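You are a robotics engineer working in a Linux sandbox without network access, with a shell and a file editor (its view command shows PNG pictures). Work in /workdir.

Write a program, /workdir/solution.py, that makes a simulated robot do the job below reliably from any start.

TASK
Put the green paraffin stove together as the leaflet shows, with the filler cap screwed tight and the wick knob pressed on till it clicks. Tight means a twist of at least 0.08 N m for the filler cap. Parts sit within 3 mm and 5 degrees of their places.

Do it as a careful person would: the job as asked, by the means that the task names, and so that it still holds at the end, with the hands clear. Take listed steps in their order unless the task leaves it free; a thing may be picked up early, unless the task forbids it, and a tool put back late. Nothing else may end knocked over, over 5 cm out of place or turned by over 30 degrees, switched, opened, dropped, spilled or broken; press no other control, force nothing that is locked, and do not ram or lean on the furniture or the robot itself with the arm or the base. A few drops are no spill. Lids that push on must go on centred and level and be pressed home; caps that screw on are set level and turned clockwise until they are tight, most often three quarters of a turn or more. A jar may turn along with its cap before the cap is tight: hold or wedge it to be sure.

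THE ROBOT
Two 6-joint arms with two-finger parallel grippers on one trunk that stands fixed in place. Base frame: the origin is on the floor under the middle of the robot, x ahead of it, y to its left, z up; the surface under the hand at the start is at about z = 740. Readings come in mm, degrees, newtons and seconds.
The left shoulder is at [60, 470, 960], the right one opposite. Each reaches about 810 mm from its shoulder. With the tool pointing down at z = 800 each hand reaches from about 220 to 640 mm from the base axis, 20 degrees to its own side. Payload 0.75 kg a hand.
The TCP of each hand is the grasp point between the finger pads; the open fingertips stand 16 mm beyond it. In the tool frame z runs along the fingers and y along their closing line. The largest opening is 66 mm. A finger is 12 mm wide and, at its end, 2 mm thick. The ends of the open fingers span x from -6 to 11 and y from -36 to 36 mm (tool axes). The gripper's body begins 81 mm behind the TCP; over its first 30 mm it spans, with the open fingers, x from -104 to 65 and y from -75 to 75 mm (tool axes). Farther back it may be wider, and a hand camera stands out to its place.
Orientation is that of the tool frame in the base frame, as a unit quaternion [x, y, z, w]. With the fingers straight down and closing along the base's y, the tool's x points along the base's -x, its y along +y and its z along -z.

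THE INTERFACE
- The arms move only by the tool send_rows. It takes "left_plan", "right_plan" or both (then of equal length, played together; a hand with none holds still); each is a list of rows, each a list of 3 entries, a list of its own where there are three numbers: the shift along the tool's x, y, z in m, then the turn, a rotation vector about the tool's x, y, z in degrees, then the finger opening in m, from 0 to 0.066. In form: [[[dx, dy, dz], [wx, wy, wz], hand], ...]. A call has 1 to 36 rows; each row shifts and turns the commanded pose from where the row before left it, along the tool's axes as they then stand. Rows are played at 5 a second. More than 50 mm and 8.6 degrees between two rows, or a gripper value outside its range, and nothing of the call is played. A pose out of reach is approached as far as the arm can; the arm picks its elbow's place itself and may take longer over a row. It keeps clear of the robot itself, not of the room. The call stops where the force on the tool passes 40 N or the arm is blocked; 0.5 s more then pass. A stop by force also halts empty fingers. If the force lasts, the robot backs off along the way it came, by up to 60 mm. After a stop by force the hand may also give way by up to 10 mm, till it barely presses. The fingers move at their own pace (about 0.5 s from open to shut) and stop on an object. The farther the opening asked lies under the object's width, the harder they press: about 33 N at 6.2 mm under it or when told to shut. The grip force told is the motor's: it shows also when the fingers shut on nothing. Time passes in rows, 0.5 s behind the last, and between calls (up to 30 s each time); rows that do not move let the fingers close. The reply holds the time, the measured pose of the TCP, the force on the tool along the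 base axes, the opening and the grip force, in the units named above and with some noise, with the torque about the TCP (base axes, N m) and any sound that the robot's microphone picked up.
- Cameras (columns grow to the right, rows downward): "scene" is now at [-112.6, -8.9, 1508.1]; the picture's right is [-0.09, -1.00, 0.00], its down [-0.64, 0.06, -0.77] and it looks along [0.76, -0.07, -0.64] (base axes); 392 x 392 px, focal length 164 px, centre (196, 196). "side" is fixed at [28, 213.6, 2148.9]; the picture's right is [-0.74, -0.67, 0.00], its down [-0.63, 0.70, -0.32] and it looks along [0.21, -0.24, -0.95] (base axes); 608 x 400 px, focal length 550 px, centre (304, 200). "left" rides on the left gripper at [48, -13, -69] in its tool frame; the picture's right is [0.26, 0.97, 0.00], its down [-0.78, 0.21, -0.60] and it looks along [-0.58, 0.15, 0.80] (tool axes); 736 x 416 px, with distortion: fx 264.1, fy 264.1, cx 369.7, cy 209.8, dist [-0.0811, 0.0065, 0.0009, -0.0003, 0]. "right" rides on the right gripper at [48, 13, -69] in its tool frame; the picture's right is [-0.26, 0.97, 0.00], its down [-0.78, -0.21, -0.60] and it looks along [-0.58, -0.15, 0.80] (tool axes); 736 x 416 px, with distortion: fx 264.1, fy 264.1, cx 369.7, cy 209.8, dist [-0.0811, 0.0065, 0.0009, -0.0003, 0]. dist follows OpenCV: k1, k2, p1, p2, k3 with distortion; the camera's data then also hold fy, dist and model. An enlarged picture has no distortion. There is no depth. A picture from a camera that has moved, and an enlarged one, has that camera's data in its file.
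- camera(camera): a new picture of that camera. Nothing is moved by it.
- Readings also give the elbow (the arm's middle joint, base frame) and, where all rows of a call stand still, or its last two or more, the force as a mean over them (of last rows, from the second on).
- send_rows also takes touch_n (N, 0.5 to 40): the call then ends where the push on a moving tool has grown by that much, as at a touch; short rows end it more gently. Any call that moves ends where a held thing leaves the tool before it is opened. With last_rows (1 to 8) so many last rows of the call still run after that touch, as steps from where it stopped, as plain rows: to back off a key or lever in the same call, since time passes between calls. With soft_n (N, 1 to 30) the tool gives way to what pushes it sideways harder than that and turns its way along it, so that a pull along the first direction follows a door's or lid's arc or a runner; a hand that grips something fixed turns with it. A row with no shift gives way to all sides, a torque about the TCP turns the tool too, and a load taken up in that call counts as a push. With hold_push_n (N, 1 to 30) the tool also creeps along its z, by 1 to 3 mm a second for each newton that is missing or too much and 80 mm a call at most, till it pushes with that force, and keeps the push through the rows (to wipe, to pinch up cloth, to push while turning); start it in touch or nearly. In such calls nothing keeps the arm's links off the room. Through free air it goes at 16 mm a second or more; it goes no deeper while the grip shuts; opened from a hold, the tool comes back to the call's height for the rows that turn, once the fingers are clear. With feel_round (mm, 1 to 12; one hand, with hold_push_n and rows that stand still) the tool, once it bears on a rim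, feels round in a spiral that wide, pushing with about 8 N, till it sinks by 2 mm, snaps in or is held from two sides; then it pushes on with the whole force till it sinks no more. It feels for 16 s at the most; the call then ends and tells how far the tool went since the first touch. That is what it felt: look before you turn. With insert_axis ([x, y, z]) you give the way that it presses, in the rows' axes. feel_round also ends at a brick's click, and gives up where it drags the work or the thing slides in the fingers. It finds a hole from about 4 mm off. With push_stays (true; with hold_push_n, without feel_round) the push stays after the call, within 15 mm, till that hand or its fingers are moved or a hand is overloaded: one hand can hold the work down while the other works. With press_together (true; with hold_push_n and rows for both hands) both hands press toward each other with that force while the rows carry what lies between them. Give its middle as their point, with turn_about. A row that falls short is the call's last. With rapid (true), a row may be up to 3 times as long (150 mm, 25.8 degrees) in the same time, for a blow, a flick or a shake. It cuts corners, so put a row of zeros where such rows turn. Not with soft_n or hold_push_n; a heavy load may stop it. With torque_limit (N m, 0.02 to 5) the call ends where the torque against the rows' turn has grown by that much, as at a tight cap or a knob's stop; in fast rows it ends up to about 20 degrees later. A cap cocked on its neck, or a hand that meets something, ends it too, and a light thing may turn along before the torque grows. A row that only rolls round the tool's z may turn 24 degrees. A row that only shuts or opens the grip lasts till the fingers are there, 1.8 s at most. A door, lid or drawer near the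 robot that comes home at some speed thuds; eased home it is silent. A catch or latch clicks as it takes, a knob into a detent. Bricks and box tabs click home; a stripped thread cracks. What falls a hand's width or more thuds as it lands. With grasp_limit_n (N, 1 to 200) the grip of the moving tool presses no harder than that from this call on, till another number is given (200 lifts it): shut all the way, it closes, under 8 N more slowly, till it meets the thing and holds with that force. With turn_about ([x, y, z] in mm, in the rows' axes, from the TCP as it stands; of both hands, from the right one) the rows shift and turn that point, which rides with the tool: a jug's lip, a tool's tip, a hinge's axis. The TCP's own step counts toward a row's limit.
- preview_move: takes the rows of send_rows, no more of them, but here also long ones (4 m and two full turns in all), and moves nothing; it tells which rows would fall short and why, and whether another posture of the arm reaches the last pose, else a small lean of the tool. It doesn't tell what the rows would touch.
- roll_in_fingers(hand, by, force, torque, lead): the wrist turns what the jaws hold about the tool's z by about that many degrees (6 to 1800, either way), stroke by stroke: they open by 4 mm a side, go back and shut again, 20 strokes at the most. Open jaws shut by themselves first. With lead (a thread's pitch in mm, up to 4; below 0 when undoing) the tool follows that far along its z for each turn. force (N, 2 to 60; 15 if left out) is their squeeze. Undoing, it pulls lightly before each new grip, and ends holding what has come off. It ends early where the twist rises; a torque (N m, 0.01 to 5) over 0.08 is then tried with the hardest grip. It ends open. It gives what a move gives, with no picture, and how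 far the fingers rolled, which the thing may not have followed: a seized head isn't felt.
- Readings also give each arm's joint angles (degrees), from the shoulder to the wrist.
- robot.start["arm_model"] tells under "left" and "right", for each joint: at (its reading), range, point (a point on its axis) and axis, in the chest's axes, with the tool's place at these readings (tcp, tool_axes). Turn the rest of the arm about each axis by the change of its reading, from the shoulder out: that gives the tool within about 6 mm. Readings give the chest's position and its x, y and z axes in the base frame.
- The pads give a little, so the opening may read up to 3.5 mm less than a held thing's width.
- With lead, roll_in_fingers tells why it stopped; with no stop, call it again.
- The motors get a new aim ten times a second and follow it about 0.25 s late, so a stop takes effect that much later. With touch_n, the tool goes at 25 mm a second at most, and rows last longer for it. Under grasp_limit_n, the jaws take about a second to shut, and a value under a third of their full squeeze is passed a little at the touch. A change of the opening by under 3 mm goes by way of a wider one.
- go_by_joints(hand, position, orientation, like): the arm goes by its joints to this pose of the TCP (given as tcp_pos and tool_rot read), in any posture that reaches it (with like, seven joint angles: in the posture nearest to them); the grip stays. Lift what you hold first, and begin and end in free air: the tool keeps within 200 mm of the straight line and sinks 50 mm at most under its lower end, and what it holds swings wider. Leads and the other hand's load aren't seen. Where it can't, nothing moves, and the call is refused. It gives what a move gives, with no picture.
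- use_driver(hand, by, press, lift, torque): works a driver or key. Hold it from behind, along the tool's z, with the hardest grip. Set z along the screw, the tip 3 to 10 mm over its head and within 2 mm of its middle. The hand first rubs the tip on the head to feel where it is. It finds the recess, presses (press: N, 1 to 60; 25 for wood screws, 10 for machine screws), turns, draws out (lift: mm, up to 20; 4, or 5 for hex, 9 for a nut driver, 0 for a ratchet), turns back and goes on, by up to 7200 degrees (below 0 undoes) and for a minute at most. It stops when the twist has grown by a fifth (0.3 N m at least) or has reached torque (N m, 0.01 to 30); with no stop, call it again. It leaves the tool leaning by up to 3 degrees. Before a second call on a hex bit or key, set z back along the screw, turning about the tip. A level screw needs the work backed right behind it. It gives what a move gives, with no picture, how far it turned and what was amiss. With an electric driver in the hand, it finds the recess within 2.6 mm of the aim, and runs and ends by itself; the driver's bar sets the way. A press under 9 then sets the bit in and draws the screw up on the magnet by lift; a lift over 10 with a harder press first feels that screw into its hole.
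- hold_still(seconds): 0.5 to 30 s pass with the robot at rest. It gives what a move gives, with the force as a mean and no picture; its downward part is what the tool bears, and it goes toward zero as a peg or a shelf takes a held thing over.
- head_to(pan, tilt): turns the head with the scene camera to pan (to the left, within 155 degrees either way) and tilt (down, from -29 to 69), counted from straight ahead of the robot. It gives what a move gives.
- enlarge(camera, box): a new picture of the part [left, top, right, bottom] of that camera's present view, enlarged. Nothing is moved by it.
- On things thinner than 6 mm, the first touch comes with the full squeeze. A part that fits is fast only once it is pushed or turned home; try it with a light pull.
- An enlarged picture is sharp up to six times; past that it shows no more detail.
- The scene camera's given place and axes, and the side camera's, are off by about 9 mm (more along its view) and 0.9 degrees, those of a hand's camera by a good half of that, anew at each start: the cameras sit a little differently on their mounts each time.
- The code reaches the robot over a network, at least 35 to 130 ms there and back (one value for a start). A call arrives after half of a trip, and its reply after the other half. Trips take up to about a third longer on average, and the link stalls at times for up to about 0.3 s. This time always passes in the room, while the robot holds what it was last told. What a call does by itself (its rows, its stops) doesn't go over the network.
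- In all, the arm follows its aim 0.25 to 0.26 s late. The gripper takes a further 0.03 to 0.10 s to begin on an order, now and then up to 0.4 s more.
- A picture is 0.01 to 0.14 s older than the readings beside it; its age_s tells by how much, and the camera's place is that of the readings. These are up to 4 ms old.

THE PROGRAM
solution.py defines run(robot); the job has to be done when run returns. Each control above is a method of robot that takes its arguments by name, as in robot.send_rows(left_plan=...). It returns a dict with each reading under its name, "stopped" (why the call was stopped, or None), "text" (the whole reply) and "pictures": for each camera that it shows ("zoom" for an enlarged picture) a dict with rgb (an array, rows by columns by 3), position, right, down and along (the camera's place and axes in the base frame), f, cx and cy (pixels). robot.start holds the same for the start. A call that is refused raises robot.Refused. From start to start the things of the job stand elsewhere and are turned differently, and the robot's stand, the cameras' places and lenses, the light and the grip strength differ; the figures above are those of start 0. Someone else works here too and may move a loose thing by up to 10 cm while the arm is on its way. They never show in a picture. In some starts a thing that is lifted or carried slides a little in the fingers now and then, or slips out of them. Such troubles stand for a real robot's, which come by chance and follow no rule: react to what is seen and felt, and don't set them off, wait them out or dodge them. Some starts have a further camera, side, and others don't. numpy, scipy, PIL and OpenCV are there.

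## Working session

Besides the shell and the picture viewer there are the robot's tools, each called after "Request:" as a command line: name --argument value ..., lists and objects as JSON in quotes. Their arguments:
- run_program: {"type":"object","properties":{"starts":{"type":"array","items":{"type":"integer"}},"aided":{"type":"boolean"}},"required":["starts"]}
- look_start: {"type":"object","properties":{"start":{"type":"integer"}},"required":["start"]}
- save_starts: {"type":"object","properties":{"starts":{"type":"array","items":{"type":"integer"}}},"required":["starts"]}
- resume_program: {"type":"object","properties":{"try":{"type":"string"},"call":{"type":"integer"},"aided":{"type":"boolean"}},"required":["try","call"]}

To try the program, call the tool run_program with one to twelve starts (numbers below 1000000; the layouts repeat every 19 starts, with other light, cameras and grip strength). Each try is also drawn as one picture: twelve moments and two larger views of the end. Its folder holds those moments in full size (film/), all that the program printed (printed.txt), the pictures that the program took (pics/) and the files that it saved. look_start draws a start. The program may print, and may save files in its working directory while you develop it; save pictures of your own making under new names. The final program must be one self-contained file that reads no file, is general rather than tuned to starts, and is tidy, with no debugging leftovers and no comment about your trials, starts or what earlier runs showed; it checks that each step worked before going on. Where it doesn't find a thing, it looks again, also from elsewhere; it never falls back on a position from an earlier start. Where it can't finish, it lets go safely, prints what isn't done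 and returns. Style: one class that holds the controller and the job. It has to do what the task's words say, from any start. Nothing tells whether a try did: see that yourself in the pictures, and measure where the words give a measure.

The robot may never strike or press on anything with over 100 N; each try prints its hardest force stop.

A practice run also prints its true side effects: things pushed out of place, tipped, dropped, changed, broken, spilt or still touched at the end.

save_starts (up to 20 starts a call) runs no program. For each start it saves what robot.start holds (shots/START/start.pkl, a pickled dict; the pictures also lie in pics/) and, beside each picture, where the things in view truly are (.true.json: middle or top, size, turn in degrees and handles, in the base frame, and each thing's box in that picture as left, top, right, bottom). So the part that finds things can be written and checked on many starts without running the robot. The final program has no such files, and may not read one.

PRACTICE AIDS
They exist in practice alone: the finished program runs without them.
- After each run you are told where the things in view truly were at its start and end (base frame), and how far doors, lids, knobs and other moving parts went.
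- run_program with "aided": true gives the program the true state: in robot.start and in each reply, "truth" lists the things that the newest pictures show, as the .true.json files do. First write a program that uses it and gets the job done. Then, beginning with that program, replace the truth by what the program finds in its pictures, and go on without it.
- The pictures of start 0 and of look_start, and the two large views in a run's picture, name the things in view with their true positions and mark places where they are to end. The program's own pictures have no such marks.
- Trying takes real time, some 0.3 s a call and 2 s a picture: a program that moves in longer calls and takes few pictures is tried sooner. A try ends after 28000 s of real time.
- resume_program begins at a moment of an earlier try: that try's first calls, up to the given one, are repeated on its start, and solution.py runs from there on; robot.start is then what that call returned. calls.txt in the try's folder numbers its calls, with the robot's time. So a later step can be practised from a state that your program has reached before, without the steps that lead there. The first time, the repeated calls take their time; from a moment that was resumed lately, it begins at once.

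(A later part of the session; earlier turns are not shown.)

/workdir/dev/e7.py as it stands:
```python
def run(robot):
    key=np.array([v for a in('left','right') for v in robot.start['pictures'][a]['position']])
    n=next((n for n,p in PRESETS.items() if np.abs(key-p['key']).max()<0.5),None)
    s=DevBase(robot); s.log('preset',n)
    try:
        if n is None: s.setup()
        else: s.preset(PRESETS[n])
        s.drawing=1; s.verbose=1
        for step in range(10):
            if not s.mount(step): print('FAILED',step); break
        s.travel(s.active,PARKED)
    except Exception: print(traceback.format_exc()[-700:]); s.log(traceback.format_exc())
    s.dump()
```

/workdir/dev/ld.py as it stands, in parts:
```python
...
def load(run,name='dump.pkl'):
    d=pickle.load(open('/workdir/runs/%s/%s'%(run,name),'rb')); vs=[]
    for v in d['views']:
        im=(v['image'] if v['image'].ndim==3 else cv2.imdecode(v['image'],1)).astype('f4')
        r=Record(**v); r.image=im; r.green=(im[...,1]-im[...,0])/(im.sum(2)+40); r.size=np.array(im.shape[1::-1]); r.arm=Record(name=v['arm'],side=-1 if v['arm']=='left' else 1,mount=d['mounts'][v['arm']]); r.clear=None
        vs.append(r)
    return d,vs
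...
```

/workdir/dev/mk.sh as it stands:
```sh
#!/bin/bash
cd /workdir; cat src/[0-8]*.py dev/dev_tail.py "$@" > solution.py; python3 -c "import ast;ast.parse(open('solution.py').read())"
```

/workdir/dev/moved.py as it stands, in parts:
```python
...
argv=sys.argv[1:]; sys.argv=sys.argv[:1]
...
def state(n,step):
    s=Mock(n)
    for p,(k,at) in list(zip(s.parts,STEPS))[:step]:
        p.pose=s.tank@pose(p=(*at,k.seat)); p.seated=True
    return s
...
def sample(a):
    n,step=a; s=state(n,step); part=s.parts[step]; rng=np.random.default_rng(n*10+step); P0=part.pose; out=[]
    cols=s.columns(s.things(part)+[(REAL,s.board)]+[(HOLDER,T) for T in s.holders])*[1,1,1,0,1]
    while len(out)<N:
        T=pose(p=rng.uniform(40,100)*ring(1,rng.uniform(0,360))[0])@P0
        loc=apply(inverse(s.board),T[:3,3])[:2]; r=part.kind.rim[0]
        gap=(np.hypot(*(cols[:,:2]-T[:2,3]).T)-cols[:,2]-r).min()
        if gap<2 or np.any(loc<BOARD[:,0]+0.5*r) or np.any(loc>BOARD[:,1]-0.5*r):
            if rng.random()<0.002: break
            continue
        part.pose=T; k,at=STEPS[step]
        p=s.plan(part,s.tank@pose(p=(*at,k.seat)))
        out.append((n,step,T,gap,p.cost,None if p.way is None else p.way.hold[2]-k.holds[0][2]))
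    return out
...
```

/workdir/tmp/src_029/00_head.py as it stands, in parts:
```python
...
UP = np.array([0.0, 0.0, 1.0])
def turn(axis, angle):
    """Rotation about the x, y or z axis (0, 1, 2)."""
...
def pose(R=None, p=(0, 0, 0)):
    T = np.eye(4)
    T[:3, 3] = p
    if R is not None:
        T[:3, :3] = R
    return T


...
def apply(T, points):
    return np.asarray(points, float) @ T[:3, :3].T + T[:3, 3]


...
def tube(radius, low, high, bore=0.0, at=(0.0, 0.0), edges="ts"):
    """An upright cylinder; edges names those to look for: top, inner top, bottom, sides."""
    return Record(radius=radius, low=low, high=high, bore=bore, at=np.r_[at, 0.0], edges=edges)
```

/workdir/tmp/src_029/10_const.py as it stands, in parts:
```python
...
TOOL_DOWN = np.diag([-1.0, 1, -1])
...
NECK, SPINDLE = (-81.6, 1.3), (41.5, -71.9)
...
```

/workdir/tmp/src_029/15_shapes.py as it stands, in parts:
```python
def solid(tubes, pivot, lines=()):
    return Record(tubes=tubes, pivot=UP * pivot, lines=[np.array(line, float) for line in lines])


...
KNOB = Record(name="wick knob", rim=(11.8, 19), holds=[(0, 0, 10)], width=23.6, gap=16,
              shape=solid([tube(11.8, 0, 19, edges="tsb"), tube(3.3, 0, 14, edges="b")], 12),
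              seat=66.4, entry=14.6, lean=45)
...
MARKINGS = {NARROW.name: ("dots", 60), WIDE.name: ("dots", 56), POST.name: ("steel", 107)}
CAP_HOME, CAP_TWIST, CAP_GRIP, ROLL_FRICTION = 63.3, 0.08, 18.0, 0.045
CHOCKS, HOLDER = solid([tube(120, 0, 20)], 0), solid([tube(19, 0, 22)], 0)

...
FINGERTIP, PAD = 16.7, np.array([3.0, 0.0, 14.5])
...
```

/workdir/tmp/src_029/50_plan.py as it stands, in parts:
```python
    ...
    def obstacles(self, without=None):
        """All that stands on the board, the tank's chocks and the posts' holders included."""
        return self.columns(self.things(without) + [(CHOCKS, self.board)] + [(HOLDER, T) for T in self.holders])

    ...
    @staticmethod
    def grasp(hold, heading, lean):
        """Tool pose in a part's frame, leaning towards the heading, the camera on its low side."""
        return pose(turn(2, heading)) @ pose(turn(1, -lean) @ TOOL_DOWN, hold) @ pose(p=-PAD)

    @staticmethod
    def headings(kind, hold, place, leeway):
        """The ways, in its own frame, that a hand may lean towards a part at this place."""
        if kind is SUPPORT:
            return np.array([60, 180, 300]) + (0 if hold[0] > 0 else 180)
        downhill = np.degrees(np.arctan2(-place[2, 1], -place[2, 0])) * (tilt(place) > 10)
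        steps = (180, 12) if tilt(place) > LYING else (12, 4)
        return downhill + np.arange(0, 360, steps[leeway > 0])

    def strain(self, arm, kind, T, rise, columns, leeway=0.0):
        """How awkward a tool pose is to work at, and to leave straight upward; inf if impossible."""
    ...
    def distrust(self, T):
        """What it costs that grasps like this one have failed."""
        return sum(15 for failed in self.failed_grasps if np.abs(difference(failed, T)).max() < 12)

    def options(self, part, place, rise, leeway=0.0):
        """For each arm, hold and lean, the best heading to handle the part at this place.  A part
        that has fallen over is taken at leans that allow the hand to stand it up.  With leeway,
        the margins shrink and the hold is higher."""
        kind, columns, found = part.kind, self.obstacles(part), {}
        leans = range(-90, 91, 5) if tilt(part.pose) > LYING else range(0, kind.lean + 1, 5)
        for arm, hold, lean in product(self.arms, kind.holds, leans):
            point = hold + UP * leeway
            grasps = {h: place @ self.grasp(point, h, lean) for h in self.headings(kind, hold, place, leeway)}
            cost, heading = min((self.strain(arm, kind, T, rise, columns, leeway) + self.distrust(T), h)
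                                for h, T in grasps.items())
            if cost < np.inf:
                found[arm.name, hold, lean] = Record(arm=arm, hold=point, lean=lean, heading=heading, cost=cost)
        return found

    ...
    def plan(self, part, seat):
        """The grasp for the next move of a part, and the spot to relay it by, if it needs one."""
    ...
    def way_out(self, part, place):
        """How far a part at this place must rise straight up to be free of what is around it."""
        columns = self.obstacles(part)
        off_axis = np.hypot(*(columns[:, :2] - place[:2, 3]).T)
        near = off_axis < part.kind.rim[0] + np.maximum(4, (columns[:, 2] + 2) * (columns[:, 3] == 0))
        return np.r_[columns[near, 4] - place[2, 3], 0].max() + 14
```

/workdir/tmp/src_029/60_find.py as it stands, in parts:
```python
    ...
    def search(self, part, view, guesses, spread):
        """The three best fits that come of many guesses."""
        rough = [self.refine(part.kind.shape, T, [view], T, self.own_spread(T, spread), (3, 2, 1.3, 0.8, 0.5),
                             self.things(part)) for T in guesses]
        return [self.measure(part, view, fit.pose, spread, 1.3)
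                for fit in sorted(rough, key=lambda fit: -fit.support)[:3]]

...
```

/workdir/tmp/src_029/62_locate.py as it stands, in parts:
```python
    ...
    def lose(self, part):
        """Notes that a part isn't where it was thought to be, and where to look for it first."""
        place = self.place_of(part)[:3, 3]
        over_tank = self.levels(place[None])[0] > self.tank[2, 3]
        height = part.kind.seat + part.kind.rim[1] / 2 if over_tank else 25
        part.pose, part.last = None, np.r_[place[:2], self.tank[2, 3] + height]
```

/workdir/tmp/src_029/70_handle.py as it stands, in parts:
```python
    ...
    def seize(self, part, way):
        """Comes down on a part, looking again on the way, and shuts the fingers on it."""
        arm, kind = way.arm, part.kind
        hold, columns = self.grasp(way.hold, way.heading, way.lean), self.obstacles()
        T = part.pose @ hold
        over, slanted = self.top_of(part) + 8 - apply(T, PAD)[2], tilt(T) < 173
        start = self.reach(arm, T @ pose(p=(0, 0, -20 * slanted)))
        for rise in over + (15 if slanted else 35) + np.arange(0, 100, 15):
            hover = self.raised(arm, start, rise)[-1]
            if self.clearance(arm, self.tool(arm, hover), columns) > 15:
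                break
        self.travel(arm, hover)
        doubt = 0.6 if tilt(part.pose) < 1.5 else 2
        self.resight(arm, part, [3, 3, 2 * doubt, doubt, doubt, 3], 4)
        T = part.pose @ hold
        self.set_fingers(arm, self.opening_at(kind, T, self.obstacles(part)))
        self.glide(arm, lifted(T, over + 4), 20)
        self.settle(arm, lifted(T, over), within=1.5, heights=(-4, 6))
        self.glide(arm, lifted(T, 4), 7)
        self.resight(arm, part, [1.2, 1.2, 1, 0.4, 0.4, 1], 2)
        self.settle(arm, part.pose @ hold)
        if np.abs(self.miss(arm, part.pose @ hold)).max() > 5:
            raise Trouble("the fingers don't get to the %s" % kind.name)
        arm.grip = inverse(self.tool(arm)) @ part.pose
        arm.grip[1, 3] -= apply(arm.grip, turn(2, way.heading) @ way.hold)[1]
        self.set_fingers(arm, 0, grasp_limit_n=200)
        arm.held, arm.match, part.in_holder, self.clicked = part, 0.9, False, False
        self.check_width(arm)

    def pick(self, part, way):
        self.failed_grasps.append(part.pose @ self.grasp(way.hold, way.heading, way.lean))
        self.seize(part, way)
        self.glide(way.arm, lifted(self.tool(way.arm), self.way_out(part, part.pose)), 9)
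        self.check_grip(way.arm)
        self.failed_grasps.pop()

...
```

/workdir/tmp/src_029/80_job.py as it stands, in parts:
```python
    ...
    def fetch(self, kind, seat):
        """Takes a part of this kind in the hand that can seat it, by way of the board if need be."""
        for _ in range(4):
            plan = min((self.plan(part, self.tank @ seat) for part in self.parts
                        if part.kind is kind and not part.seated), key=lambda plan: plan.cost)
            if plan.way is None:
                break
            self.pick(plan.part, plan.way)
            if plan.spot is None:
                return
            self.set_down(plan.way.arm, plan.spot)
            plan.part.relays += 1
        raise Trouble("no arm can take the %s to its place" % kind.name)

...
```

```bash
cd /workdir && cat dev/dev_tail.py | cut -c1-260; grep -n -B28 "STROKE True" runs/026_start200/log.txt | cut -c1-200
```

```text
# ---- development aids
import pickle, time, traceback, base64, os
np.set_printoptions(precision=2, suppress=True, linewidth=170)
KINDS=dict(CAP=CAP,KNOB=KNOB,NARROW=NARROW,WIDE=WIDE,SPREADER=SPREADER,SHIELD=SHIELD,POST=POST,SUPPORT=SUPPORT)
TRUE={'filler cap':CAP,'wick knob':KNOB,'narrow burner sleeve':NARROW,'wide burner sleeve':WIDE,'flame spreader':SPREADER,'heat shield':SHIELD,'stove post':POST,'pot support':SUPPORT}
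class Counted:
    def __init__(s,robot,n=0): s.r=robot; s.calls=n; s.start=dict(robot.start); s.Refused=robot.Refused
    def __getattr__(s,k):
        def f(**a):
            r=getattr(s.r,k)(**a); s.calls+=1
            extra=[l for l in r['text'].split('\n') if l.strip() and not l.startswith(('left','right','time_s','chest','head pan','stops so far'))]
            if r.get('heard') and k!='send_rows' and hasattr(s,'logf'): print('[%d] SAID'%s.calls,k,'heard',r['heard'],file=s.logf,flush=True)
            if extra and k not in('enlarge','camera','head_to','go_by_joints') and hasattr(s,'logf'): print('[%d] SAID'%s.calls,k,[l[:130] for l in extra],file=s.logf,flush=True)
            return r
        return f
class DevBase(StoveAssembler):
    def __init__(s, robot, state=None):
        s.views=[]; s.k=0; s.step=-1; s.inner=0; s.drawing=0; s.verbose=0; s.truth=robot.start.get('truth'); s.trace=[]; s.logf=open('log.txt','w'); print('wall',time.strftime('%X'),file=s.logf); s.t0=time.time(); s.marks={}
        robot=Counted(robot,CALL if state else 0); robot.logf=s.logf
        if state:
            robot.start=dict(robot.hold_still(seconds=0.5),arm_model=state['arm_model'],pictures=state['pictures'])
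        super().__init__(robot)
        if state: s.restore(state)
    def log(s,*a):
        print('[%d %.0f]'%(s.robot.calls,s.reply['time_s']),*a,file=s.logf,flush=True)
    KEYS=('tank','board','model','rough_tank','holders','clicked')
    def state(s):
        st={k:v for k,v in s.__dict__.items() if k in s.KEYS}
        st['arms']=[{k:v for k,v in a.__dict__.items() if k not in('lens','held')} for a in s.arms]
        st['held']=[None if a.held is None else [p is a.held for p in s.parts].index(True) for a in s.arms]
        st['parts']=[{k:v for k,v in p.__dict__.items() if k!='kind'} for p in s.parts]
        st['active']=None if s.active is None else int(s.active is s.arms[1])
        st['arm_model']=s.robot.start['arm_model']
        st['pictures']={k:dict(v,rgb=np.zeros(v['rgb'].shape[:2]+(0,),'u1')) for k,v in s.robot.start['pictures'].items()}
        return st
    def restore(s,st):
        for k in s.KEYS:
            if k in st: setattr(s,k,st[k])
        if s.board is None: s.board=s.tank
        for p,d in zip(s.parts,st['parts']): p.__dict__.update(d)
        for a,d,h in zip(s.arms,st['arms'],st['held']): a.__dict__.update(d); a.held=None if h is None else s.parts[h]
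        s.active=None if st['active'] is None else s.arms[st['active']]
    def mark(s,name):
        while name in s.marks: name+='x'
        s.marks[name]=(s.robot.calls,pickle.loads(pickle.dumps(s.state()))); pickle.dump(s.marks,open('marks.pkl','wb')); s.log('MARK',name,'real %.0f'%(time.time()-s.t0))
    def snap(s, arm, points=None):
        v=super().snap(arm, points); v.n=s.robot.calls; v.raw=np.clip(v.image+.5,0,255).astype('u1'); s.views.append(dict(image=v.raw,f=v.f,centre=v.centre,pose=v.pose,tool=v.tool,q=v.q,arm=arm.name,opening=v.opening,n=v.n,tag=None,fits=[])); v.rec=s.views[-1]
    def play(s,arm,commands,rest=1,**o):
        try: super().play(arm,commands,rest,**o)
        finally:
            R=s.reply; s.trace.append(dict(n=s.robot.calls,t=R['time_s'],arm=arm.name,cmd=arm.command,q=s.joints(arm),tool=s.tool(arm),F=R[arm.name+'_force'],M=R[arm.name+'_ft_torque'],w=R[arm.name+'_gripper_width'],g=R[arm.name+'_grasp_force'],rows=len(comman
    def step_to(s,arm,T,point=PAD,*a,**k):
        super().step_to(arm,T,point,*a,**k); t=s.trace[-1]; t['goal']=T; t['point']=point; t['miss']=apply(s.tool(arm),point)-apply(T,point)
        if s.verbose: s.log('  step miss',t['miss'],'lag',t['q']-t['cmd'])
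    def sink(s,arm,T,*a,**k):
        foot=arm.grip[:3,3]; m0=apply(s.tool(arm),foot)-apply(T,foot); super().sink(arm,T,*a,**k)
        s.log('SINK from',m0,'to',apply(s.tool(arm),foot)-apply(T,foot),'F',s.reply[arm.name+'_force'])
    def quiet(s,f,*a):
        s.inner+=1
        try: return f(*a)
        finally: s.inner-=1
    def measure(s,part,v,prior,spread,reach=3.0):
        fit=s.quiet(super().measure,part,v,prior,spread,reach); return s.draw(fit,part.kind.shape,v,prior,spread,reach,s.things(part))
    def measure_held(s,part,v,grip,expected):
        fit=s.quiet(super().measure_held,part,v,grip,expected); return s.draw(fit,part.kind.shape,v,v.tool@grip,'held',expected,s.things(part))
    def refine(s,shape,T,v,prior,spread,reaches,screens=()):
        fit=super().refine(shape,T,v,prior,spread,reaches,screens)
        return s.draw(fit,shape,v[0],prior,spread,reaches,screens)
    def search(s,*a): return s.quiet(super().search,*a)
    def confirm(s,*a): return s.quiet(super().confirm,*a)
    def draw(s,fit,shape,v,prior,spread,reaches,screens):
        if s.drawing and not s.inner:
            name=next((k for k,x in KINDS.items() if x.shape is shape),'TANK' if shape is TANK_SHAPE else 'other')
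            pv=pose(p=shape.pivot); d=difference(prior@pv,fit.pose@pv)
            s.log('held' if isinstance(spread,str) else 'fit',name,'pic',v.n,'sup %.2f/%d'%(fit.support,fit.count),'d',d.round(1),'tilt %.1f'%angle_between(fit.pose[:3,2],UP))
            v.rec['fits'].append(dict(name=name,prior=prior,pose=fit.pose,spread=spread,reaches=reaches,screens=[(next((k for k,x in KINDS.items() if x.shape is sh),'TANK'),S) for sh,S in screens]))
            im=v.raw.copy(); p,_=s.outline(shape,fit.pose,v,screens)
            for u in s.pixels(v,p,fit.pose): cv2.circle(im,tuple(int(x*16) for x in u),16,(255,0,255),-1,cv2.LINE_AA,4)
            cv2.putText(im,'%d %s %.2f'%(v.n,name,fit.support),(4,30),0,0.6,(255,255,0)); cv2.imwrite('o%04d_%s.jpg'%(v.n,name),im[...,::-1])
        return fit
    def dump(s):
        keep=[dict(v,image=cv2.imencode('.png',v['image'])[1]) for v in s.views if v['tag'] or v['fits']]
        pickle.dump(dict(views=keep,tank=s.tank,board=s.board,model=getattr(s,'model',None),mounts={a.name:a.mount for a in s.arms},trace=s.trace,truth=s.truth),open('dump.pkl','wb'))
    def calibrate(s):
        super().calibrate(); s.log('cal',s.tank[:3,3],np.linalg.norm(s.misfits(s.model),axis=1).round(1)); s.log(s.model[4:].reshape(2,18).round(1)); s.mark('cal')
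    def setup(s):
        for a in s.arms:
            s.anchor(a); s.follow(a,s.sweep(a,[s.joints(a),PARKED]))
        s.find_tank(); s.calibrate()
    def pick(s,part,way):
        s.log('PICK',part.kind.name,way.arm.name,way.hold,way.lean,way.heading,'at',part.pose[:3,3],'tilt %.0f cost %.0f'%(tilt(part.pose),way.cost)); super().pick(part,way); a=way.arm
        s.log('picked width',s.reply[a.name+'_gripper_width'],s.reply[a.name+'_grasp_force'],'grip',a.grip[:3,3]); s.mark('held%d'%s.step)
    def set_down(s,arm,spot): s.log('RELAY',spot[:3,3],spot[:3,2]); super().set_down(arm,spot)
    def view_field(s,*a):
        v=super().view_field(*a); v.rec['tag']=('survey',); return v
    def locate(s,part,views,thorough):
        s.dbg=[]; s.quiet(super().locate,part,views,thorough); s.log('LOCATE',part.kind.name,thorough,len(views),*((None,) if part.pose is None else (part.pose[:3,3],part.pose[:3,2])),' '.join('%.2f+%.2f'%(m,f.support) for m,f in s.dbg))
    def find_parts(s):
        first='survey' not in s.marks and s.step<=0; r=super().find_parts()
        if first: s.mark('survey')
        return r
    def bear_down(s,arm,force):
        super().bear_down(arm,force); s.log('  bear',force,'foot',apply(inverse(s.tank)@s.tool(arm),arm.grip[:3,3]),'F',s.reply[arm.name+'_force'])
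    def preset(s,st):
        for a in s.arms:
            s.anchor(a); s.follow(a,s.sweep(a,[s.joints(a),PARKED]))
        s.rough_tank,s.model=st['rough_tank'],st['model']; s.set_model(s.model); s.active=s.arms[1]
        for p,d in zip(s.parts,st['parts']): p.pose=d['pose']
        s.holders=[p.pose for p in s.parts if p.kind is POST and p.pose is not None]
    def enter(s,arm,T):
        r=super().enter(arm,T); s.log('ENTER',r,apply(s.tool(arm),arm.grip[:3,3])-apply(T,arm.grip[:3,3]),'tilt %.1f'%angle_between((s.tool(arm)@arm.grip)[:3,2],UP)); return r
    def drive_home(s,arm,place):
        r=super().drive_home(arm,place); s.log('HOME',r,'clicked',s.clicked,s.place_of(arm.held)[:3,3]-place[:3,3]); return r
    def roll(s,arm,angle,pace,**o):
        r=super().roll(arm,angle,pace,**o); s.log('  roll %.0f'%angle,'q6 %.1f'%s.joints(arm)[5],'Mz',r,'w',s.reply[arm.name+'_gripper_width'],'z %.1f'%apply(inverse(s.tank)@s.tool(arm),arm.grip[:3,3])[2]); return r
    def stroke(s,arm):
        r=super().stroke(arm); s.log('STROKE',r is not None,r); return r
    def inspect(s,arm,part,seat):
        try: super().inspect(arm,part,seat)
        finally:
            if part.pose is not None: s.log('INSPECT',part.kind.name,(inverse(s.tank@seat)@part.pose)[:3,3],'tilt %.1f'%angle_between(part.pose[:3,2],UP))
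    def mount(s,step):
        s.step=step; s.mark('part%d'%step); r=super().mount(step); s.log('MOUNTED',step,r); return r
    def fit(s,kind,seat):
        try: super().fit(kind,seat)
        except Trouble as t: s.log('TROUBLE',t); raise
    def back_off(s,*a):
        try: super().back_off(*a)
        except Trouble as t: s.log('TROUBLE in back_off',t); raise
112-[176 310] STROKE False None
113-[179 316]   roll -331 q6 164.9 Mz 0.0 w 41.3 z 60.1
114-[180 316] fit CAP pic 180 sup 0.75/73 d [-0.4 -0.9  2.4 -0.   0.  -0. ] tilt 0.1
115-[181 317]   step miss [ 0.45  0.95 -1.73] lag [-0.16  2.79  0.94 -0.02 -0.53  0.02]
116-[182 318]   step miss [-0.78  1.21 -1.02] lag [-0.19  2.62  1.61 -0.04 -0.64  0.05]
117-[183 319]   step miss [ 0.77 -0.7   1.56] lag [-0.18  2.51  1.55 -0.08 -0.26 -0.1 ]
118-[184 320]   step miss [ 0.09 -0.79  0.68] lag [-0.19  2.59  0.89  0.05 -0.66 -0.05]
119-[186 322]   bear 3 foot [-82.67   1.24  65.83] F [12.3, -12.5, 10.6]
120-[187 324]   roll 56 q6 109.4 Mz 0.03 w 28.9 z 63.6
121-[188 326]   roll 56 q6 53.6 Mz 0.07 w 28.9 z 62.7
122-[189 328]   roll 56 q6 -2.7 Mz 0.03 w 28.9 z 62.6
123-[190 330]   roll 56 q6 -58.3 Mz 0.08 w 28.9 z 62.2
124-[191 332]   roll 56 q6 -114.3 Mz 0.05 w 28.9 z 61.8
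125-[192 334]   roll 51 q6 -165.2 Mz 0.02 w 28.9 z 61.4
126-[192 334] STROKE False None
127-[195 340]   roll -330 q6 164.6 Mz 0.03 w 45.9 z 59.9
128-[196 340] fit CAP pic 196 sup 0.71/73 d [-1.8  0.3 -0.1  0.  -0.   0. ] tilt 0.0
129-[197 341]   step miss [ 0.78 -0.52 -0.83] lag [-0.09  3.35 -0.2   0.05  0.37 -0.06]
130-[198 342]   step miss [ 0.37 -0.59  3.36] lag [-0.11  3.11 -0.04  0.1   0.3   0.23]
131-[199 343]   step miss [-0.01 -0.3   0.51] lag [-0.08  2.88  0.31  0.1  -0.01  0.12]
132-[201 346]   bear 3 foot [-83.34   1.54  61.44] F [-11.7, 13.7, 1.4]
133-[202 348]   roll 56 q6 108.9 Mz 0.0 w 28.9 z 60.9
134-[203] SAID send_rows ['stopped in row 6 (left hand): the torque grew by the amount asked; the commanded pose is now the measured one']
135-[205 352]   roll 1 q6 65.6 Mz 0.08 w 29.2 z 60.7
136-[206 353]   roll 1 q6 64.4 Mz 0.14 w 29.2 z 60.6
137-[207 354]   roll 1 q6 63.6 Mz 0.21 w 29.2 z 64.8
138-[208 355]   roll 1 q6 62.5 Mz 0.23 w 29.2 z 60.1
139-[209 356]   roll 1 q6 61.9 Mz 0.21 w 29.2 z 60.2
140:[209 356] STROKE True 0.15249999999999997
```

```bash
cd /workdir && python3 - <<'E'
import glob,re
for f in sorted(glob.glob('runs/02[0-8]_*/log.txt')):
    L=open(f).read().split('\n'); 
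    idx=[i for i,l in enumerate(L) if 'STROKE True' in l]
    if not idx: continue
    i=idx[-1]; seq=[]
    for l in L[max(0,i-22):i]:
        m=re.search(r'roll (\S+) q6 (\S+) Mz (\S+)',l)
        if m: seq.append((m[1],m[3],m[2]))
        elif 'torque grew' in l: seq.append(('STOP','STOP',''))
        elif 'bear' in l: seq=[]
    print(f.split('/')[1],' '.join(b if a in('1','STOP') else '[%s]'%b for a,b,c in seq))
E
grep -l "roll_in_fingers\|torque_limit" dev/*.py; ls runs | head -30 | tr '\n' ' '
```

```text
021_start5 [0.01] STOP 0.23 0.2 0.19 0.12 0.12
021_start6 [0.02] STOP 0.22 0.22 0.22 0.31 0.22
022_start42 [0.04] [0.23] 0.19 0.19 0.2 0.28 0.09 0.15 0.16 0.18 0.21 0.2 0.19 0.21 0.17 0.18 0.24
022_start43 [0.19] 0.18 0.17 0.18 0.2 0.24 0.17 0.15 0.16 0.15 0.14 0.16 0.06 0.09 0.08 0.09 STOP 0.16 0.22 0.18 0.23 0.14
022_start44 [0.06] [0.19] 0.24 0.27 0.24 0.26 0.25 0.18 0.16 0.18 0.14 0.2 0.12 0.1 0.23 0.13 0.18
022_start45 [0.06] STOP 0.13 0.08 0.12 0.2 0.12
022_start48 [0.04] STOP 0.18 0.19 0.11 0.12 0.21
022_start51 [0.06] STOP 0.23 0.22 0.21 0.21 0.24
022_start52 [0.03] [0.09] STOP 0.12 0.21 0.1 0.22 0.2
022_start56 [0.0] STOP 0.13 0.21 0.28 0.19 0.21
023_start20 [0.05] STOP 0.17 0.25 0.23 0.29 0.28
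023_start22 [0.06] STOP 0.21 0.17 0.28 0.27 0.18
023_start27 [0.03] [0.16] 0.07 0.1 0.16 0.13 0.14 0.16 0.16 0.15 0.21 0.19 0.16 0.24 0.15 0.18 0.17
023_start30 [0.02] STOP 0.23 0.26 0.21 0.21 0.21
023_start34 [0.07] [0.17] 0.17 0.12 0.16 0.1 0.1 STOP 0.22 0.24 0.24 0.19 0.33
023_start36 [-0.04] STOP 0.17 0.16 0.16 0.26 0.13
023_start61 [0.08] STOP 0.2 0.19 0.19 0.18 0.16
023_start62 [0.05] [0.14] 0.25 0.21 0.23 0.23 0.22 0.19 0.21 0.21 0.17 0.2 0.11 0.22 0.16 0.25 0.23
026_start105 [-0.01] STOP 0.24 0.24 0.23 0.22 0.21
026_start200 [0.0] STOP 0.08 0.14 0.21 0.23 0.21
026_start201 [0.05] STOP 0.22 0.15 0.14 0.04 0.07 STOP 0.18 0.18 0.11 0.13 0.12
026_start202 [0.01] STOP 0.25 0.22 0.25 0.21 0.24
026_start203 [0.07] STOP 0.18 0.17 0.22 0.18 0.23
026_start204 [-0.03] STOP 0.13 0.15 0.22 0.17 0.12
026_start205 [0.08] [0.22] 0.13 0.17 0.14 0.19 0.22 0.21 0.18 0.22 0.18 0.17 0.19 0.22 0.21 0.24 0.23
026_start206 STOP 0.09 0.16 0.15 0.12 0.18
026_start207 [0.06] [0.17] 0.24 0.26 0.19 0.2 0.14 0.12 0.18 0.05 0.17 0.24 0.25 0.16 0.2 0.17 0.15
026_start208 0.12 0.12 0.09 0.11 0.1 0.14 [0.12] 0.14 0.2 0.22 0.1 0.11 0.14 0.21 0.12 0.22 0.15 0.15 0.14 0.27 0.3 0.39
026_start209 STOP 0.21 0.22 0.25 0.24 0.19
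026_start210 [-0.03] [0.12] 0.19 0.24 0.05 0.21 0.16 0.13 0.14 0.13 -0.02 -0.02 STOP 0.15 0.18 0.22 0.19 0.25
028_start0 [0.02] [0.16] 0.25 0.14 0.24 0.16 0.26 0.21 0.21 0.12 0.26 0.16 0.19 0.2 0.18 0.1 0.11
028_start12 [0.04] STOP 0.17 0.18 0.14 0.21 0.18
028_start3 [0.06] STOP 0.17 0.18 0.2 0.28 0.1
002_start3 003_start3 004_start3 005_start0 005_start1 005_start12 006_start3 007_start3 008_start3 009_start0 009_start3 009_start9 010_start3 011_start3 012_start3 013_start3 014_start3 015_start0 015_start1 015_start2 015_start4 015_start5 015_start6 016_start0 016_start12 016_start7 016_start9 017_start0 017_start12 017_start3 
```

```bash
cd /workdir && python3 - <<'E'
import glob,re,pickle,numpy as np
for f in sorted(glob.glob('runs/02[1-8]_*/log.txt')):
    L=open(f).read().split('\n'); 
    idx=[i for i,l in enumerate(L) if 'STROKE True' in l]
    if not idx: continue
    i=idx[-1]; n=int(L[i].split()[0][1:])
    try: d=pickle.load(open(f.replace('log.txt','dump.pkl'),'rb'))
    except Exception as e: continue
    tr=[t for t in d['trace'] if n-4<=t['n']<=n]
    lag=[abs((t['q']-t['cmd'])[5]) for t in tr]
    free=[abs((t['q']-t['cmd'])[5]) for t in d['trace'] if t['n']<n-20 and t['rows']>=7 and abs(t['w']-29)<1.5 and 15<t['g']<21]
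    print(f.split('/')[1],'g',tr[-1]['g'],'M %.2f'%np.mean([t['M'][2] for t in tr[1:]]),'lag',np.round(lag,2),'free',np.round(np.median(free),2) if free else None,'gmax',max(t['g'] for t in d['trace']))
E
```

```text
021_start5 g 16.0 M 0.16 lag [1.17 0.82 0.9  0.36 0.77] free 0.42 gmax 27.3
021_start6 g 16.1 M 0.24 lag [1.06 0.9  1.06 1.05 1.19] free 0.47 gmax 33.6
022_start42 g 15.0 M 0.20 lag [0.89 0.86 0.5  1.58 1.17] free 0.54 gmax 27.0
022_start43 g 15.5 M 0.19 lag [0.93 1.16 0.78 1.36 0.52] free 0.31 gmax 33.7
022_start44 g 17.0 M 0.16 lag [0.66 0.46 0.86 0.68 0.77] free 0.46 gmax 28.9
022_start45 g 16.4 M 0.13 lag [0.9  0.92 0.99 0.95 0.61] free 0.4 gmax 28.8
022_start48 g 16.6 M 0.16 lag [1.1  0.85 0.8  0.85 1.22] free 0.51 gmax 33.8
022_start51 g 17.7 M 0.22 lag [1.07 0.89 0.93 0.9  0.68] free 0.26 gmax 29.0
022_start52 g 16.5 M 0.18 lag [0.91 0.86 0.83 1.28 0.85] free 0.59 gmax 34.2
022_start56 g 14.7 M 0.22 lag [0.81 1.11 0.87 1.03 0.93] free 0.64 gmax 26.0
023_start20 g 16.5 M 0.26 lag [1.27 1.07 0.94 1.24 1.27] free 0.52 gmax 33.8
023_start22 g 17.0 M 0.23 lag [1.03 0.41 1.08 1.   0.74] free 0.15 gmax 22.7
023_start27 g 16.6 M 0.19 lag [1.01 0.9  0.68 0.86 0.71] free 0.4 gmax 33.7
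023_start30 g 17.5 M 0.22 lag [1.16 0.84 0.89 0.89 1.1 ] free 0.66 gmax 32.0
023_start34 g 16.4 M 0.25 lag [1.22 0.98 0.82 0.56 1.27] free 0.51 gmax 31.1
023_start36 g 15.8 M 0.18 lag [1.09 0.85 0.6  1.14 0.56] free 0.51 gmax 29.0
023_start61 g 15.8 M 0.18 lag [0.94 0.82 1.24 1.02 1.  ] free 0.52 gmax 24.8
023_start62 g 13.9 M 0.21 lag [1.   1.17 0.95 1.46 1.24] free 0.59 gmax 26.8
026_start105 g 16.4 M 0.22 lag [0.92 1.18 0.99 0.87 1.02] free 0.44 gmax 33.7
026_start200 g 16.2 M 0.20 lag [0.82 0.63 0.86 0.77 1.16] free 0.56 gmax 26.8
026_start201 g 14.9 M 0.14 lag [1.04 0.93 0.78 0.4  0.72] free 0.56 gmax 33.8
026_start202 g 16.7 M 0.23 lag [0.95 1.   0.86 1.06 0.71] free 0.36 gmax 33.7
026_start203 g 16.8 M 0.20 lag [1.   0.9  0.88 1.24 1.01] free 0.49 gmax 33.9
026_start204 g 16.0 M 0.17 lag [0.98 0.47 0.95 0.97 0.93] free 0.51 gmax 33.8
026_start205 g 15.8 M 0.22 lag [0.24 0.22 0.51 0.14 0.56] free 0.21 gmax 33.9
026_start206 g 16.1 M 0.15 lag [0.37 0.95 0.69 0.62 0.75] free 0.33 gmax 34.0
026_start207 g 17.2 M 0.17 lag [1.11 0.48 0.86 1.05 0.76] free 0.52 gmax 33.8
026_start208 g 15.3 M 0.28 lag [0.91 0.43 1.1  1.61 1.6 ] free 0.42 gmax 33.6
026_start209 g 17.2 M 0.22 lag [1.1  0.74 1.02 0.94 1.05] free 0.42 gmax 33.8
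026_start210 g 16.6 M 0.21 lag [0.62 0.92 0.99 0.63 1.14] free 0.53 gmax 29.8
028_start0 g 17.1 M 0.15 lag [0.92 1.08 0.97 0.35 0.67] free 0.46 gmax 33.7
028_start12 g 15.9 M 0.18 lag [0.91 0.63 0.74 0.86 0.79] free 0.34 gmax 33.6
028_start3 g 16.3 M 0.19 lag [0.84 1.26 0.97 1.07 0.58] free 0.42 gmax 33.7
```

```bash
cd /workdir && python3 - <<'E'
import re
def sub(f,a,b):
    s=open(f).read(); assert s.count(a)==1,(f,a,s.count(a)); open(f,'w').write(s.replace(a,b))
sub('src/15_shapes.py','CHOCKS, HOLDER = solid([tube(120, 0, 20)], 0), solid([tube(19, 0, 22)], 0)',
'''CHOCKS = solid([tube(7.5, 0, 20, at=(turn(2, angle) @ [112, y, 0])[:2])
                for angle in range(45, 360, 90) for y in (-9, 0, 9)], 0)
HOLDER = solid([tube(19, 0, 22)], 0)''')
sub('src/15_shapes.py','63.3, 0.08, 18.0, 0.045','63.3, 0.08, 22.0, 0.045')
sub('src/50_plan.py','''    def grasp(hold, heading, lean):
        """Tool pose in a part's frame, leaning towards the heading, the camera on its low side."""
        return pose(turn(2, heading)) @ pose(turn(1, -lean) @ TOOL_DOWN, hold) @ pose(p=-PAD)
''','''    def grasp(hold, heading, lean, cant):
        """Tool pose in a part's frame, leaning towards the heading (the camera on its low side) and canted sideways."""
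        return pose(turn(2, heading)) @ pose(turn(1, -lean) @ turn(0, cant) @ TOOL_DOWN, hold) @ pose(p=-PAD)
''')
sub('src/50_plan.py','''        """For each arm, hold and lean, the best heading to handle the part at this place.  A part
        that has fallen over is taken at leans that allow the hand to stand it up.  With leeway,
        the margins shrink and the hold is higher."""''','''        """For each arm, hold and lean, the best grasp to handle the part with at this place.  A part
        that has fallen over is taken at leans that allow the hand to stand it up.  With leeway,
        the margins shrink, the hold is higher and the hand may be canted."""''')
sub('src/50_plan.py','''            point = hold + UP * leeway
            grasps = {h: place @ self.grasp(point, h, lean) for h in self.headings(kind, hold, place, leeway)}
            cost, heading = min((self.strain(arm, kind, T, rise, columns, leeway) + self.distrust(T), h)
                                for h, T in grasps.items())
            if cost < np.inf:
                found[arm.name, hold, lean] = Record(arm=arm, hold=point, lean=lean, heading=heading, cost=cost)
''','''            grasps = np.array([self.grasp(hold + UP * leeway, heading, lean, cant) for cant in cants
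                               for heading in self.headings(kind, hold, place, leeway)])
            costs = [self.strain(arm, kind, T, rise, columns, leeway) + self.distrust(T) for T in place @ grasps]
            if min(costs) < np.inf:
                found[arm.name, hold, lean] = Record(arm=arm, grasp=grasps[np.argmin(costs)], lean=lean,
                                                     cost=min(costs))
''')
sub('src/50_plan.py','''else range(0, kind.lean + 1, 5)
''','''else range(0, kind.lean + 1, 5)
        cants = (0, -11, 11) if leeway > 2 else (0,)
''')
sub('src/70_handle.py','''        arm, kind = way.arm, part.kind
        hold, columns = self.grasp(way.hold, way.heading, way.lean), self.obstacles()
''','''        arm, hold, kind, columns = way.arm, way.grasp, part.kind, self.obstacles()
''')
sub('src/70_handle.py','apply(arm.grip, turn(2, way.heading) @ way.hold)[1]','apply(arm.grip @ hold, PAD)[1]')
sub('src/70_handle.py','part.pose @ self.grasp(way.hold, way.heading, way.lean)','part.pose @ way.grasp')
sub('src/80_job.py','''            if plan.way is None:
                break
''','''            if plan.way is None:
                self.lose(plan.part)
                break
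''')
sub('dev/dev_tail.py','way.hold,way.lean,way.heading','apply(way.grasp,PAD),way.lean,"cant %.0f"%np.degrees(np.arcsin(way.grasp[2,1]))')
sub('dev/moved.py','p.way.hold[2]-k.holds[0][2]','round(apply(p.way.grasp,PAD)[2]-k.holds[0][2],2)')
E
cat > tmp/k2.py <<'E'
import sys; sys.argv=sys.argv[:1]
exec(open('/workdir/dev/moved.py').read())
for n,xy in ((310%19,(531,-48)),(310%19,(531.5,-48.5)),(310%19,(530.3,-47.5)),(8,(306.77,113.14))):
  s=state(n,1); print(s.tank[:3,3])
  part=s.parts[1]; part.pose=pose(p=(*xy,752)); seat=s.tank@pose(p=(*SPINDLE,KNOB.seat))
  for lw in (0,1.5,3,4.5):
        t=time.time(); o=s.options(part,part.pose,s.way_out(part,part.pose),lw)
        print(lw,'%.1fs'%(time.time()-t),s.way_out(part,part.pose),[(k[0],k[2],round(np.degrees(v.grasp[2,1])),round(v.cost)) for k,v in o.items()])
  p=s.plan(part,seat); print(p.cost,p.spot is not None, p.way and (p.way.lean,np.degrees(p.way.grasp[2,1])))
E
python3 tmp/k2.py
```

```text
[425.  20. 752.]
0 0.1s 34.0 []
1.5 0.4s 34.0 []
3 1.3s 34.0 [('right', 0, -11, 44), ('right', 5, 11, 37), ('right', 10, 11, 37)]
4.5 1.3s 34.0 [('right', 0, -11, 40), ('right', 5, 11, 31), ('right', 10, 11, 29), ('right', 15, 11, 39)]
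43.17638300102127 False (10, np.float64(10.766460126453113))
[425.  20. 752.]
0 0.1s 14.0 []
1.5 0.3s 14.0 []
3 1.3s 14.0 [('right', 0, -11, 45), ('right', 5, 11, 34), ('right', 10, 11, 37)]
4.5 1.3s 14.0 [('right', 0, -11, 38), ('right', 5, 11, 30), ('right', 10, 11, 29), ('right', 15, 11, 34), ('right', 20, 10, 44)]
41.17368236554096 False (5, np.float64(10.8909484743423))
[425.  20. 752.]
0 0.1s 34.0 []
1.5 0.4s 34.0 []
3 1.3s 34.0 [('right', 0, -11, 48), ('right', 5, 11, 36), ('right', 10, 11, 37)]
4.5 1.3s 34.0 [('right', 0, -11, 41), ('right', 5, 11, 32), ('right', 10, 11, 31)]
43.20639741216315 False (5, np.float64(10.8909484743423))
[425. 120. 752.]
0 0.4s 14.0 [('left', 10, 0, 24), ('left', 15, 0, 14), ('left', 20, 0, 13), ('left', 25, 0, 14), ('left', 30, 0, 16), ('left', 35, 0, 37), ('right', 20, 0, 40), ('right', 25, 0, 21), ('right', 30, 0, 21)]
1.5 1.1s 14.0 [('left', 0, 0, 17), ('left', 10, 0, 15), ('left', 15, 0, 11), ('left', 20, 0, 11), ('left', 25, 0, 13), ('left', 30, 0, 15), ('left', 35, 0, 23), ('left', 40, 0, 35), ('left', 45, 0, 43), ('right', 20, 0, 26), ('right', 25, 0, 18), ('right', 30, 0, 17), ('right', 35, 0, 22), ('right', 40, 0, 34), ('right', 45, 0, 44)]
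3 3.5s 14.0 [('left', 0, 0, 13), ('left', 5, 0, 20), ('left', 10, 0, 12), ('left', 15, 0, 11), ('left', 20, 0, 11), ('left', 25, 0, 13), ('left', 30, 0, 14), ('left', 35, 0, 20), ('left', 40, 0, 26), ('left', 45, 0, 32), ('right', 0, -11, 44), ('right', 5, 11, 37), ('right', 10, 11, 25), ('right', 15, 11, 19), ('right', 20, 10, 17), ('right', 25, 0, 16), ('right', 30, 0, 16), ('right', 35, 0, 19), ('right', 40, 0, 25), ('right', 45, 0, 33)]
4.5 3.4s 14.0 [('left', 0, 0, 10), ('left', 5, 0, 14), ('left', 10, 0, 10), ('left', 15, 0, 10), ('left', 20, 0, 10), ('left', 25, 0, 12), ('left', 30, 0, 14), ('left', 35, 0, 18), ('left', 40, 0, 23), ('left', 45, 0, 27), ('right', 0, -11, 39), ('right', 5, 11, 33), ('right', 10, 11, 23), ('right', 15, 11, 18), ('right', 20, 10, 17), ('right', 25, 0, 14), ('right', 30, 0, 14), ('right', 35, 0, 17), ('right', 40, 0, 22), ('right', 45, 0, 28)]
20.803133406098954 False (20, np.float64(0.0))
```

```bash
cd /workdir && cp solution.py tmp/final_029.py && dev/mk.sh tmp/presets.py dev/e7.py
```

```text
(no output)
```

Request:
run_program --starts '[310,45,201,206]' --aided true

```text
start 310: the program ran to its end; ended at 1023 s after 724 calls; force stops 0; side effects: none; picture: runs/030_start310/film.png
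truly, at the start (base frame, mm): narrow burner sleeve middle [285.0, 190.0, 791.0], turned 35.0 degrees; wide burner sleeve middle [297.0, 333.0, 789.0], turned -170.0 degrees; flame spreader middle [534.0, -281.0, 764.0], turned -120.0 degrees; heat shield middle [525.0, -185.0, 791.0], turned -90.0 degrees; stove post middle [330.0, -295.0, 808.0], turned -90.0 degrees; stove post middle [385.0, -295.0, 808.0], turned -90.0 degrees; stove post middle [440.0, -295.0, 808.0], turned -90.0 degrees; pot support middle [529.0, 326.0, 763.0], turned 172.0 degrees; filler cap middle [277.0, 13.0, 759.0], turned 131.0 degrees; wick knob middle [582.0, 10.0, 761.0], turned 70.0 degrees; stove tank middle [425.0, 20.0, 796.0], turned -90.0 degrees; stove work board middle [445.0, 20.0, 756.0], turned -90.0 degrees; stove leaflet middle [757.0, 3.0, 873.0], turned -91.0 degrees
truly, at the end (base frame, mm): narrow burner sleeve middle [425.0, 19.0, 865.0], turned 32.0 degrees; wide burner sleeve middle [425.0, 19.0, 863.0], turned -41.0 degrees; flame spreader middle [425.0, 19.0, 908.0], turned 147.0 degrees; heat shield middle [425.0, 19.0, 857.0], turned -67.0 degrees; stove post middle [386.0, -42.0, 868.0], turned -75.0 degrees; stove post middle [392.0, 82.0, 869.0], turned 86.0 degrees; stove post middle [497.0, 15.0, 868.0], turned 75.0 degrees; pot support middle [424.0, 19.0, 924.0], turned 147.0 degrees; filler cap middle [343.0, 23.0, 823.0], turned -118.0 degrees; wick knob middle [463.0, -55.0, 828.0], turned 32.0 degrees
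The filler cap is tight at 0.19 N m.
wick knob: the right arm was stopped: stopped in row 1 (right hand): the held thing left the tool; the commanded pose is now the measured one
wick knob: the wick knob is no longer where it was seen
wick knob: the wick knob is no longer where it was seen
The wick knob is pressed home; its click was heard.

start 45: the program ran to its end; ended at 1298 s after 941 calls; force stops 0; side effects: none; picture: runs/030_start45/film.png
truly, at the start (base frame, mm): narrow burner sleeve middle [677.0, 289.0, 791.0], turned 17.0 degrees; wide burner sleeve middle [405.0, 430.0, 789.0], turned 18.0 degrees; flame spreader middle [552.0, -67.0, 764.0], turned -98.0 degrees; heat shield middle [666.0, -33.0, 791.0], turned 109.0 degrees; stove post middle [430.0, -145.0, 808.0], turned -90.0 degrees; stove post middle [485.0, -145.0, 808.0], turned -90.0 degrees; stove post middle [540.0, -145.0, 808.0], turned -90.0 degrees; pot support middle [562.0, 469.0, 763.0], turned 166.0 degrees; filler cap middle [388.0, -26.0, 759.0], turned -122.0 degrees; wick knob middle [647.0, -135.0, 761.0], turned 178.0 degrees; stove tank middle [525.0, 170.0, 796.0], turned -90.0 degrees; stove work board middle [545.0, 170.0, 756.0], turned -90.0 degrees
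truly, at the end (base frame, mm): narrow burner sleeve middle [526.0, 170.0, 865.0], turned -9.0 degrees; wide burner sleeve middle [526.0, 170.0, 863.0], turned -9.0 degrees; flame spreader middle [526.0, 170.0, 908.0], turned -72.0 degrees; heat shield middle [527.0, 170.0, 857.0], turned 117.0 degrees; stove post middle [597.0, 166.0, 869.0], turned -45.0 degrees; stove post middle [493.0, 234.0, 868.0], turned -68.0 degrees; stove post middle [486.0, 110.0, 868.0], turned -39.0 degrees; pot support middle [527.0, 170.0, 923.0], turned 147.0 degrees; filler cap middle [444.0, 175.0, 823.0], turned -160.0 degrees; wick knob middle [563.0, 96.0, 828.0], turned -173.0 degrees
truly, parts that move: yellow box inner wall turns from 90 (shut) to 0 (open) degrees: 0 at the start, 0 to 0 on the way, 0 at the end
The filler cap is tight at 0.16 N m.
The wick knob is pressed home; its click was heard.
narrow sleeve: the narrow sleeve is no longer where it was seen

start 201: the program ran to its end; ended at 880 s after 636 calls; force stops 0; side effects: none; picture: runs/030_start201/film.png
truly, at the start (base frame, mm): narrow burner sleeve middle [284.0, 130.0, 791.0], turned 26.0 degrees; wide burner sleeve middle [332.0, 262.0, 789.0], turned -13.0 degrees; flame spreader middle [377.0, -211.0, 764.0], turned -39.0 degrees; heat shield middle [571.0, -317.0, 791.0], turned -105.0 degrees; stove post middle [330.0, -345.0, 808.0], turned -90.0 degrees; stove post middle [385.0, -345.0, 808.0], turned -90.0 degrees; stove post middle [440.0, -345.0, 808.0], turned -90.0 degrees; pot support middle [503.0, 295.0, 763.0], turned 67.0 degrees; filler cap middle [303.0, -236.0, 759.0], turned -142.0 degrees; wick knob middle [478.0, -331.0, 761.0], turned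 -73.0 degrees; stove tank middle [425.0, -30.0, 796.0], turned -90.0 degrees; stove work board middle [445.0, -30.0, 756.0], turned -90.0 degrees; stove leaflet middle [766.0, -83.0, 873.0], turned -90.0 degrees
truly, at the end (base frame, mm): narrow burner sleeve middle [425.0, -30.0, 865.0], turned 9.0 degrees; wide burner sleeve middle [424.0, -30.0, 863.0], turned -174.0 degrees; flame spreader middle [425.0, -31.0, 908.0], turned -21.0 degrees; heat shield middle [425.0, -30.0, 857.0], turned -68.0 degrees; stove post middle [389.0, -93.0, 868.0], turned -67.0 degrees; stove post middle [388.0, 32.0, 868.0], turned -56.0 degrees; stove post middle [496.0, -30.0, 868.0], turned -66.0 degrees; pot support middle [424.0, -29.0, 923.0], turned 150.0 degrees; filler cap middle [342.0, -31.0, 823.0], turned 26.0 degrees; wick knob middle [466.0, -102.0, 828.0], turned 150.0 degrees
The filler cap is tight at 0.15 N m.
The wick knob is pressed home; its click was heard.

start 206: the program ran to its end; ended at 1269 s after 932 calls; force stops 0; side effects: none; picture: runs/030_start206/film.png
truly, at the start (base frame, mm): narrow burner sleeve middle [328.0, 205.0, 791.0], turned -179.0 degrees; wide burner sleeve middle [353.0, 433.0, 789.0], turned -114.0 degrees; flame spreader middle [642.0, -158.0, 764.0], turned 76.0 degrees; heat shield middle [625.0, -51.0, 791.0], turned -92.0 degrees; stove post middle [380.0, -195.0, 808.0], turned -90.0 degrees; stove post middle [435.0, -195.0, 808.0], turned -90.0 degrees; stove post middle [490.0, -195.0, 808.0], turned -90.0 degrees; pot support middle [527.0, 418.0, 763.0], turned -119.0 degrees; filler cap middle [345.0, -121.0, 759.0], turned -42.0 degrees; wick knob middle [543.0, -29.0, 761.0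], turned 61.0 degrees; stove tank middle [475.0, 120.0, 796.0], turned -90.0 degrees; stove work board middle [495.0, 120.0, 756.0], turned -90.0 degrees
truly, at the end (base frame, mm): narrow burner sleeve middle [474.0, 121.0, 865.0], turned -163.0 degrees; wide burner sleeve middle [475.0, 120.0, 863.0], turned -138.0 degrees; flame spreader middle [473.0, 121.0, 908.0], turned 135.0 degrees; heat shield middle [475.0, 120.0, 857.0], turned -114.0 degrees; stove post middle [546.0, 119.0, 868.0], turned -41.0 degrees; stove post middle [437.0, 59.0, 868.0], turned -47.0 degrees; stove post middle [439.0, 183.0, 868.0], turned -61.0 degrees; pot support middle [473.0, 120.0, 923.0], turned -91.0 degrees; filler cap middle [392.0, 122.0, 823.0], turned -84.0 degrees; wick knob middle [515.0, 48.0, 828.0], turned 72.0 degrees
The filler cap is tight at 0.10 N m.
The wick knob is pressed home; its click was heard.
wide sleeve: the wide sleeve is no longer where it was seen
wide sleeve: the left arm was stopped: stopped in row 3 (left hand): the held thing left the tool; the commanded pose is now the measured one
```

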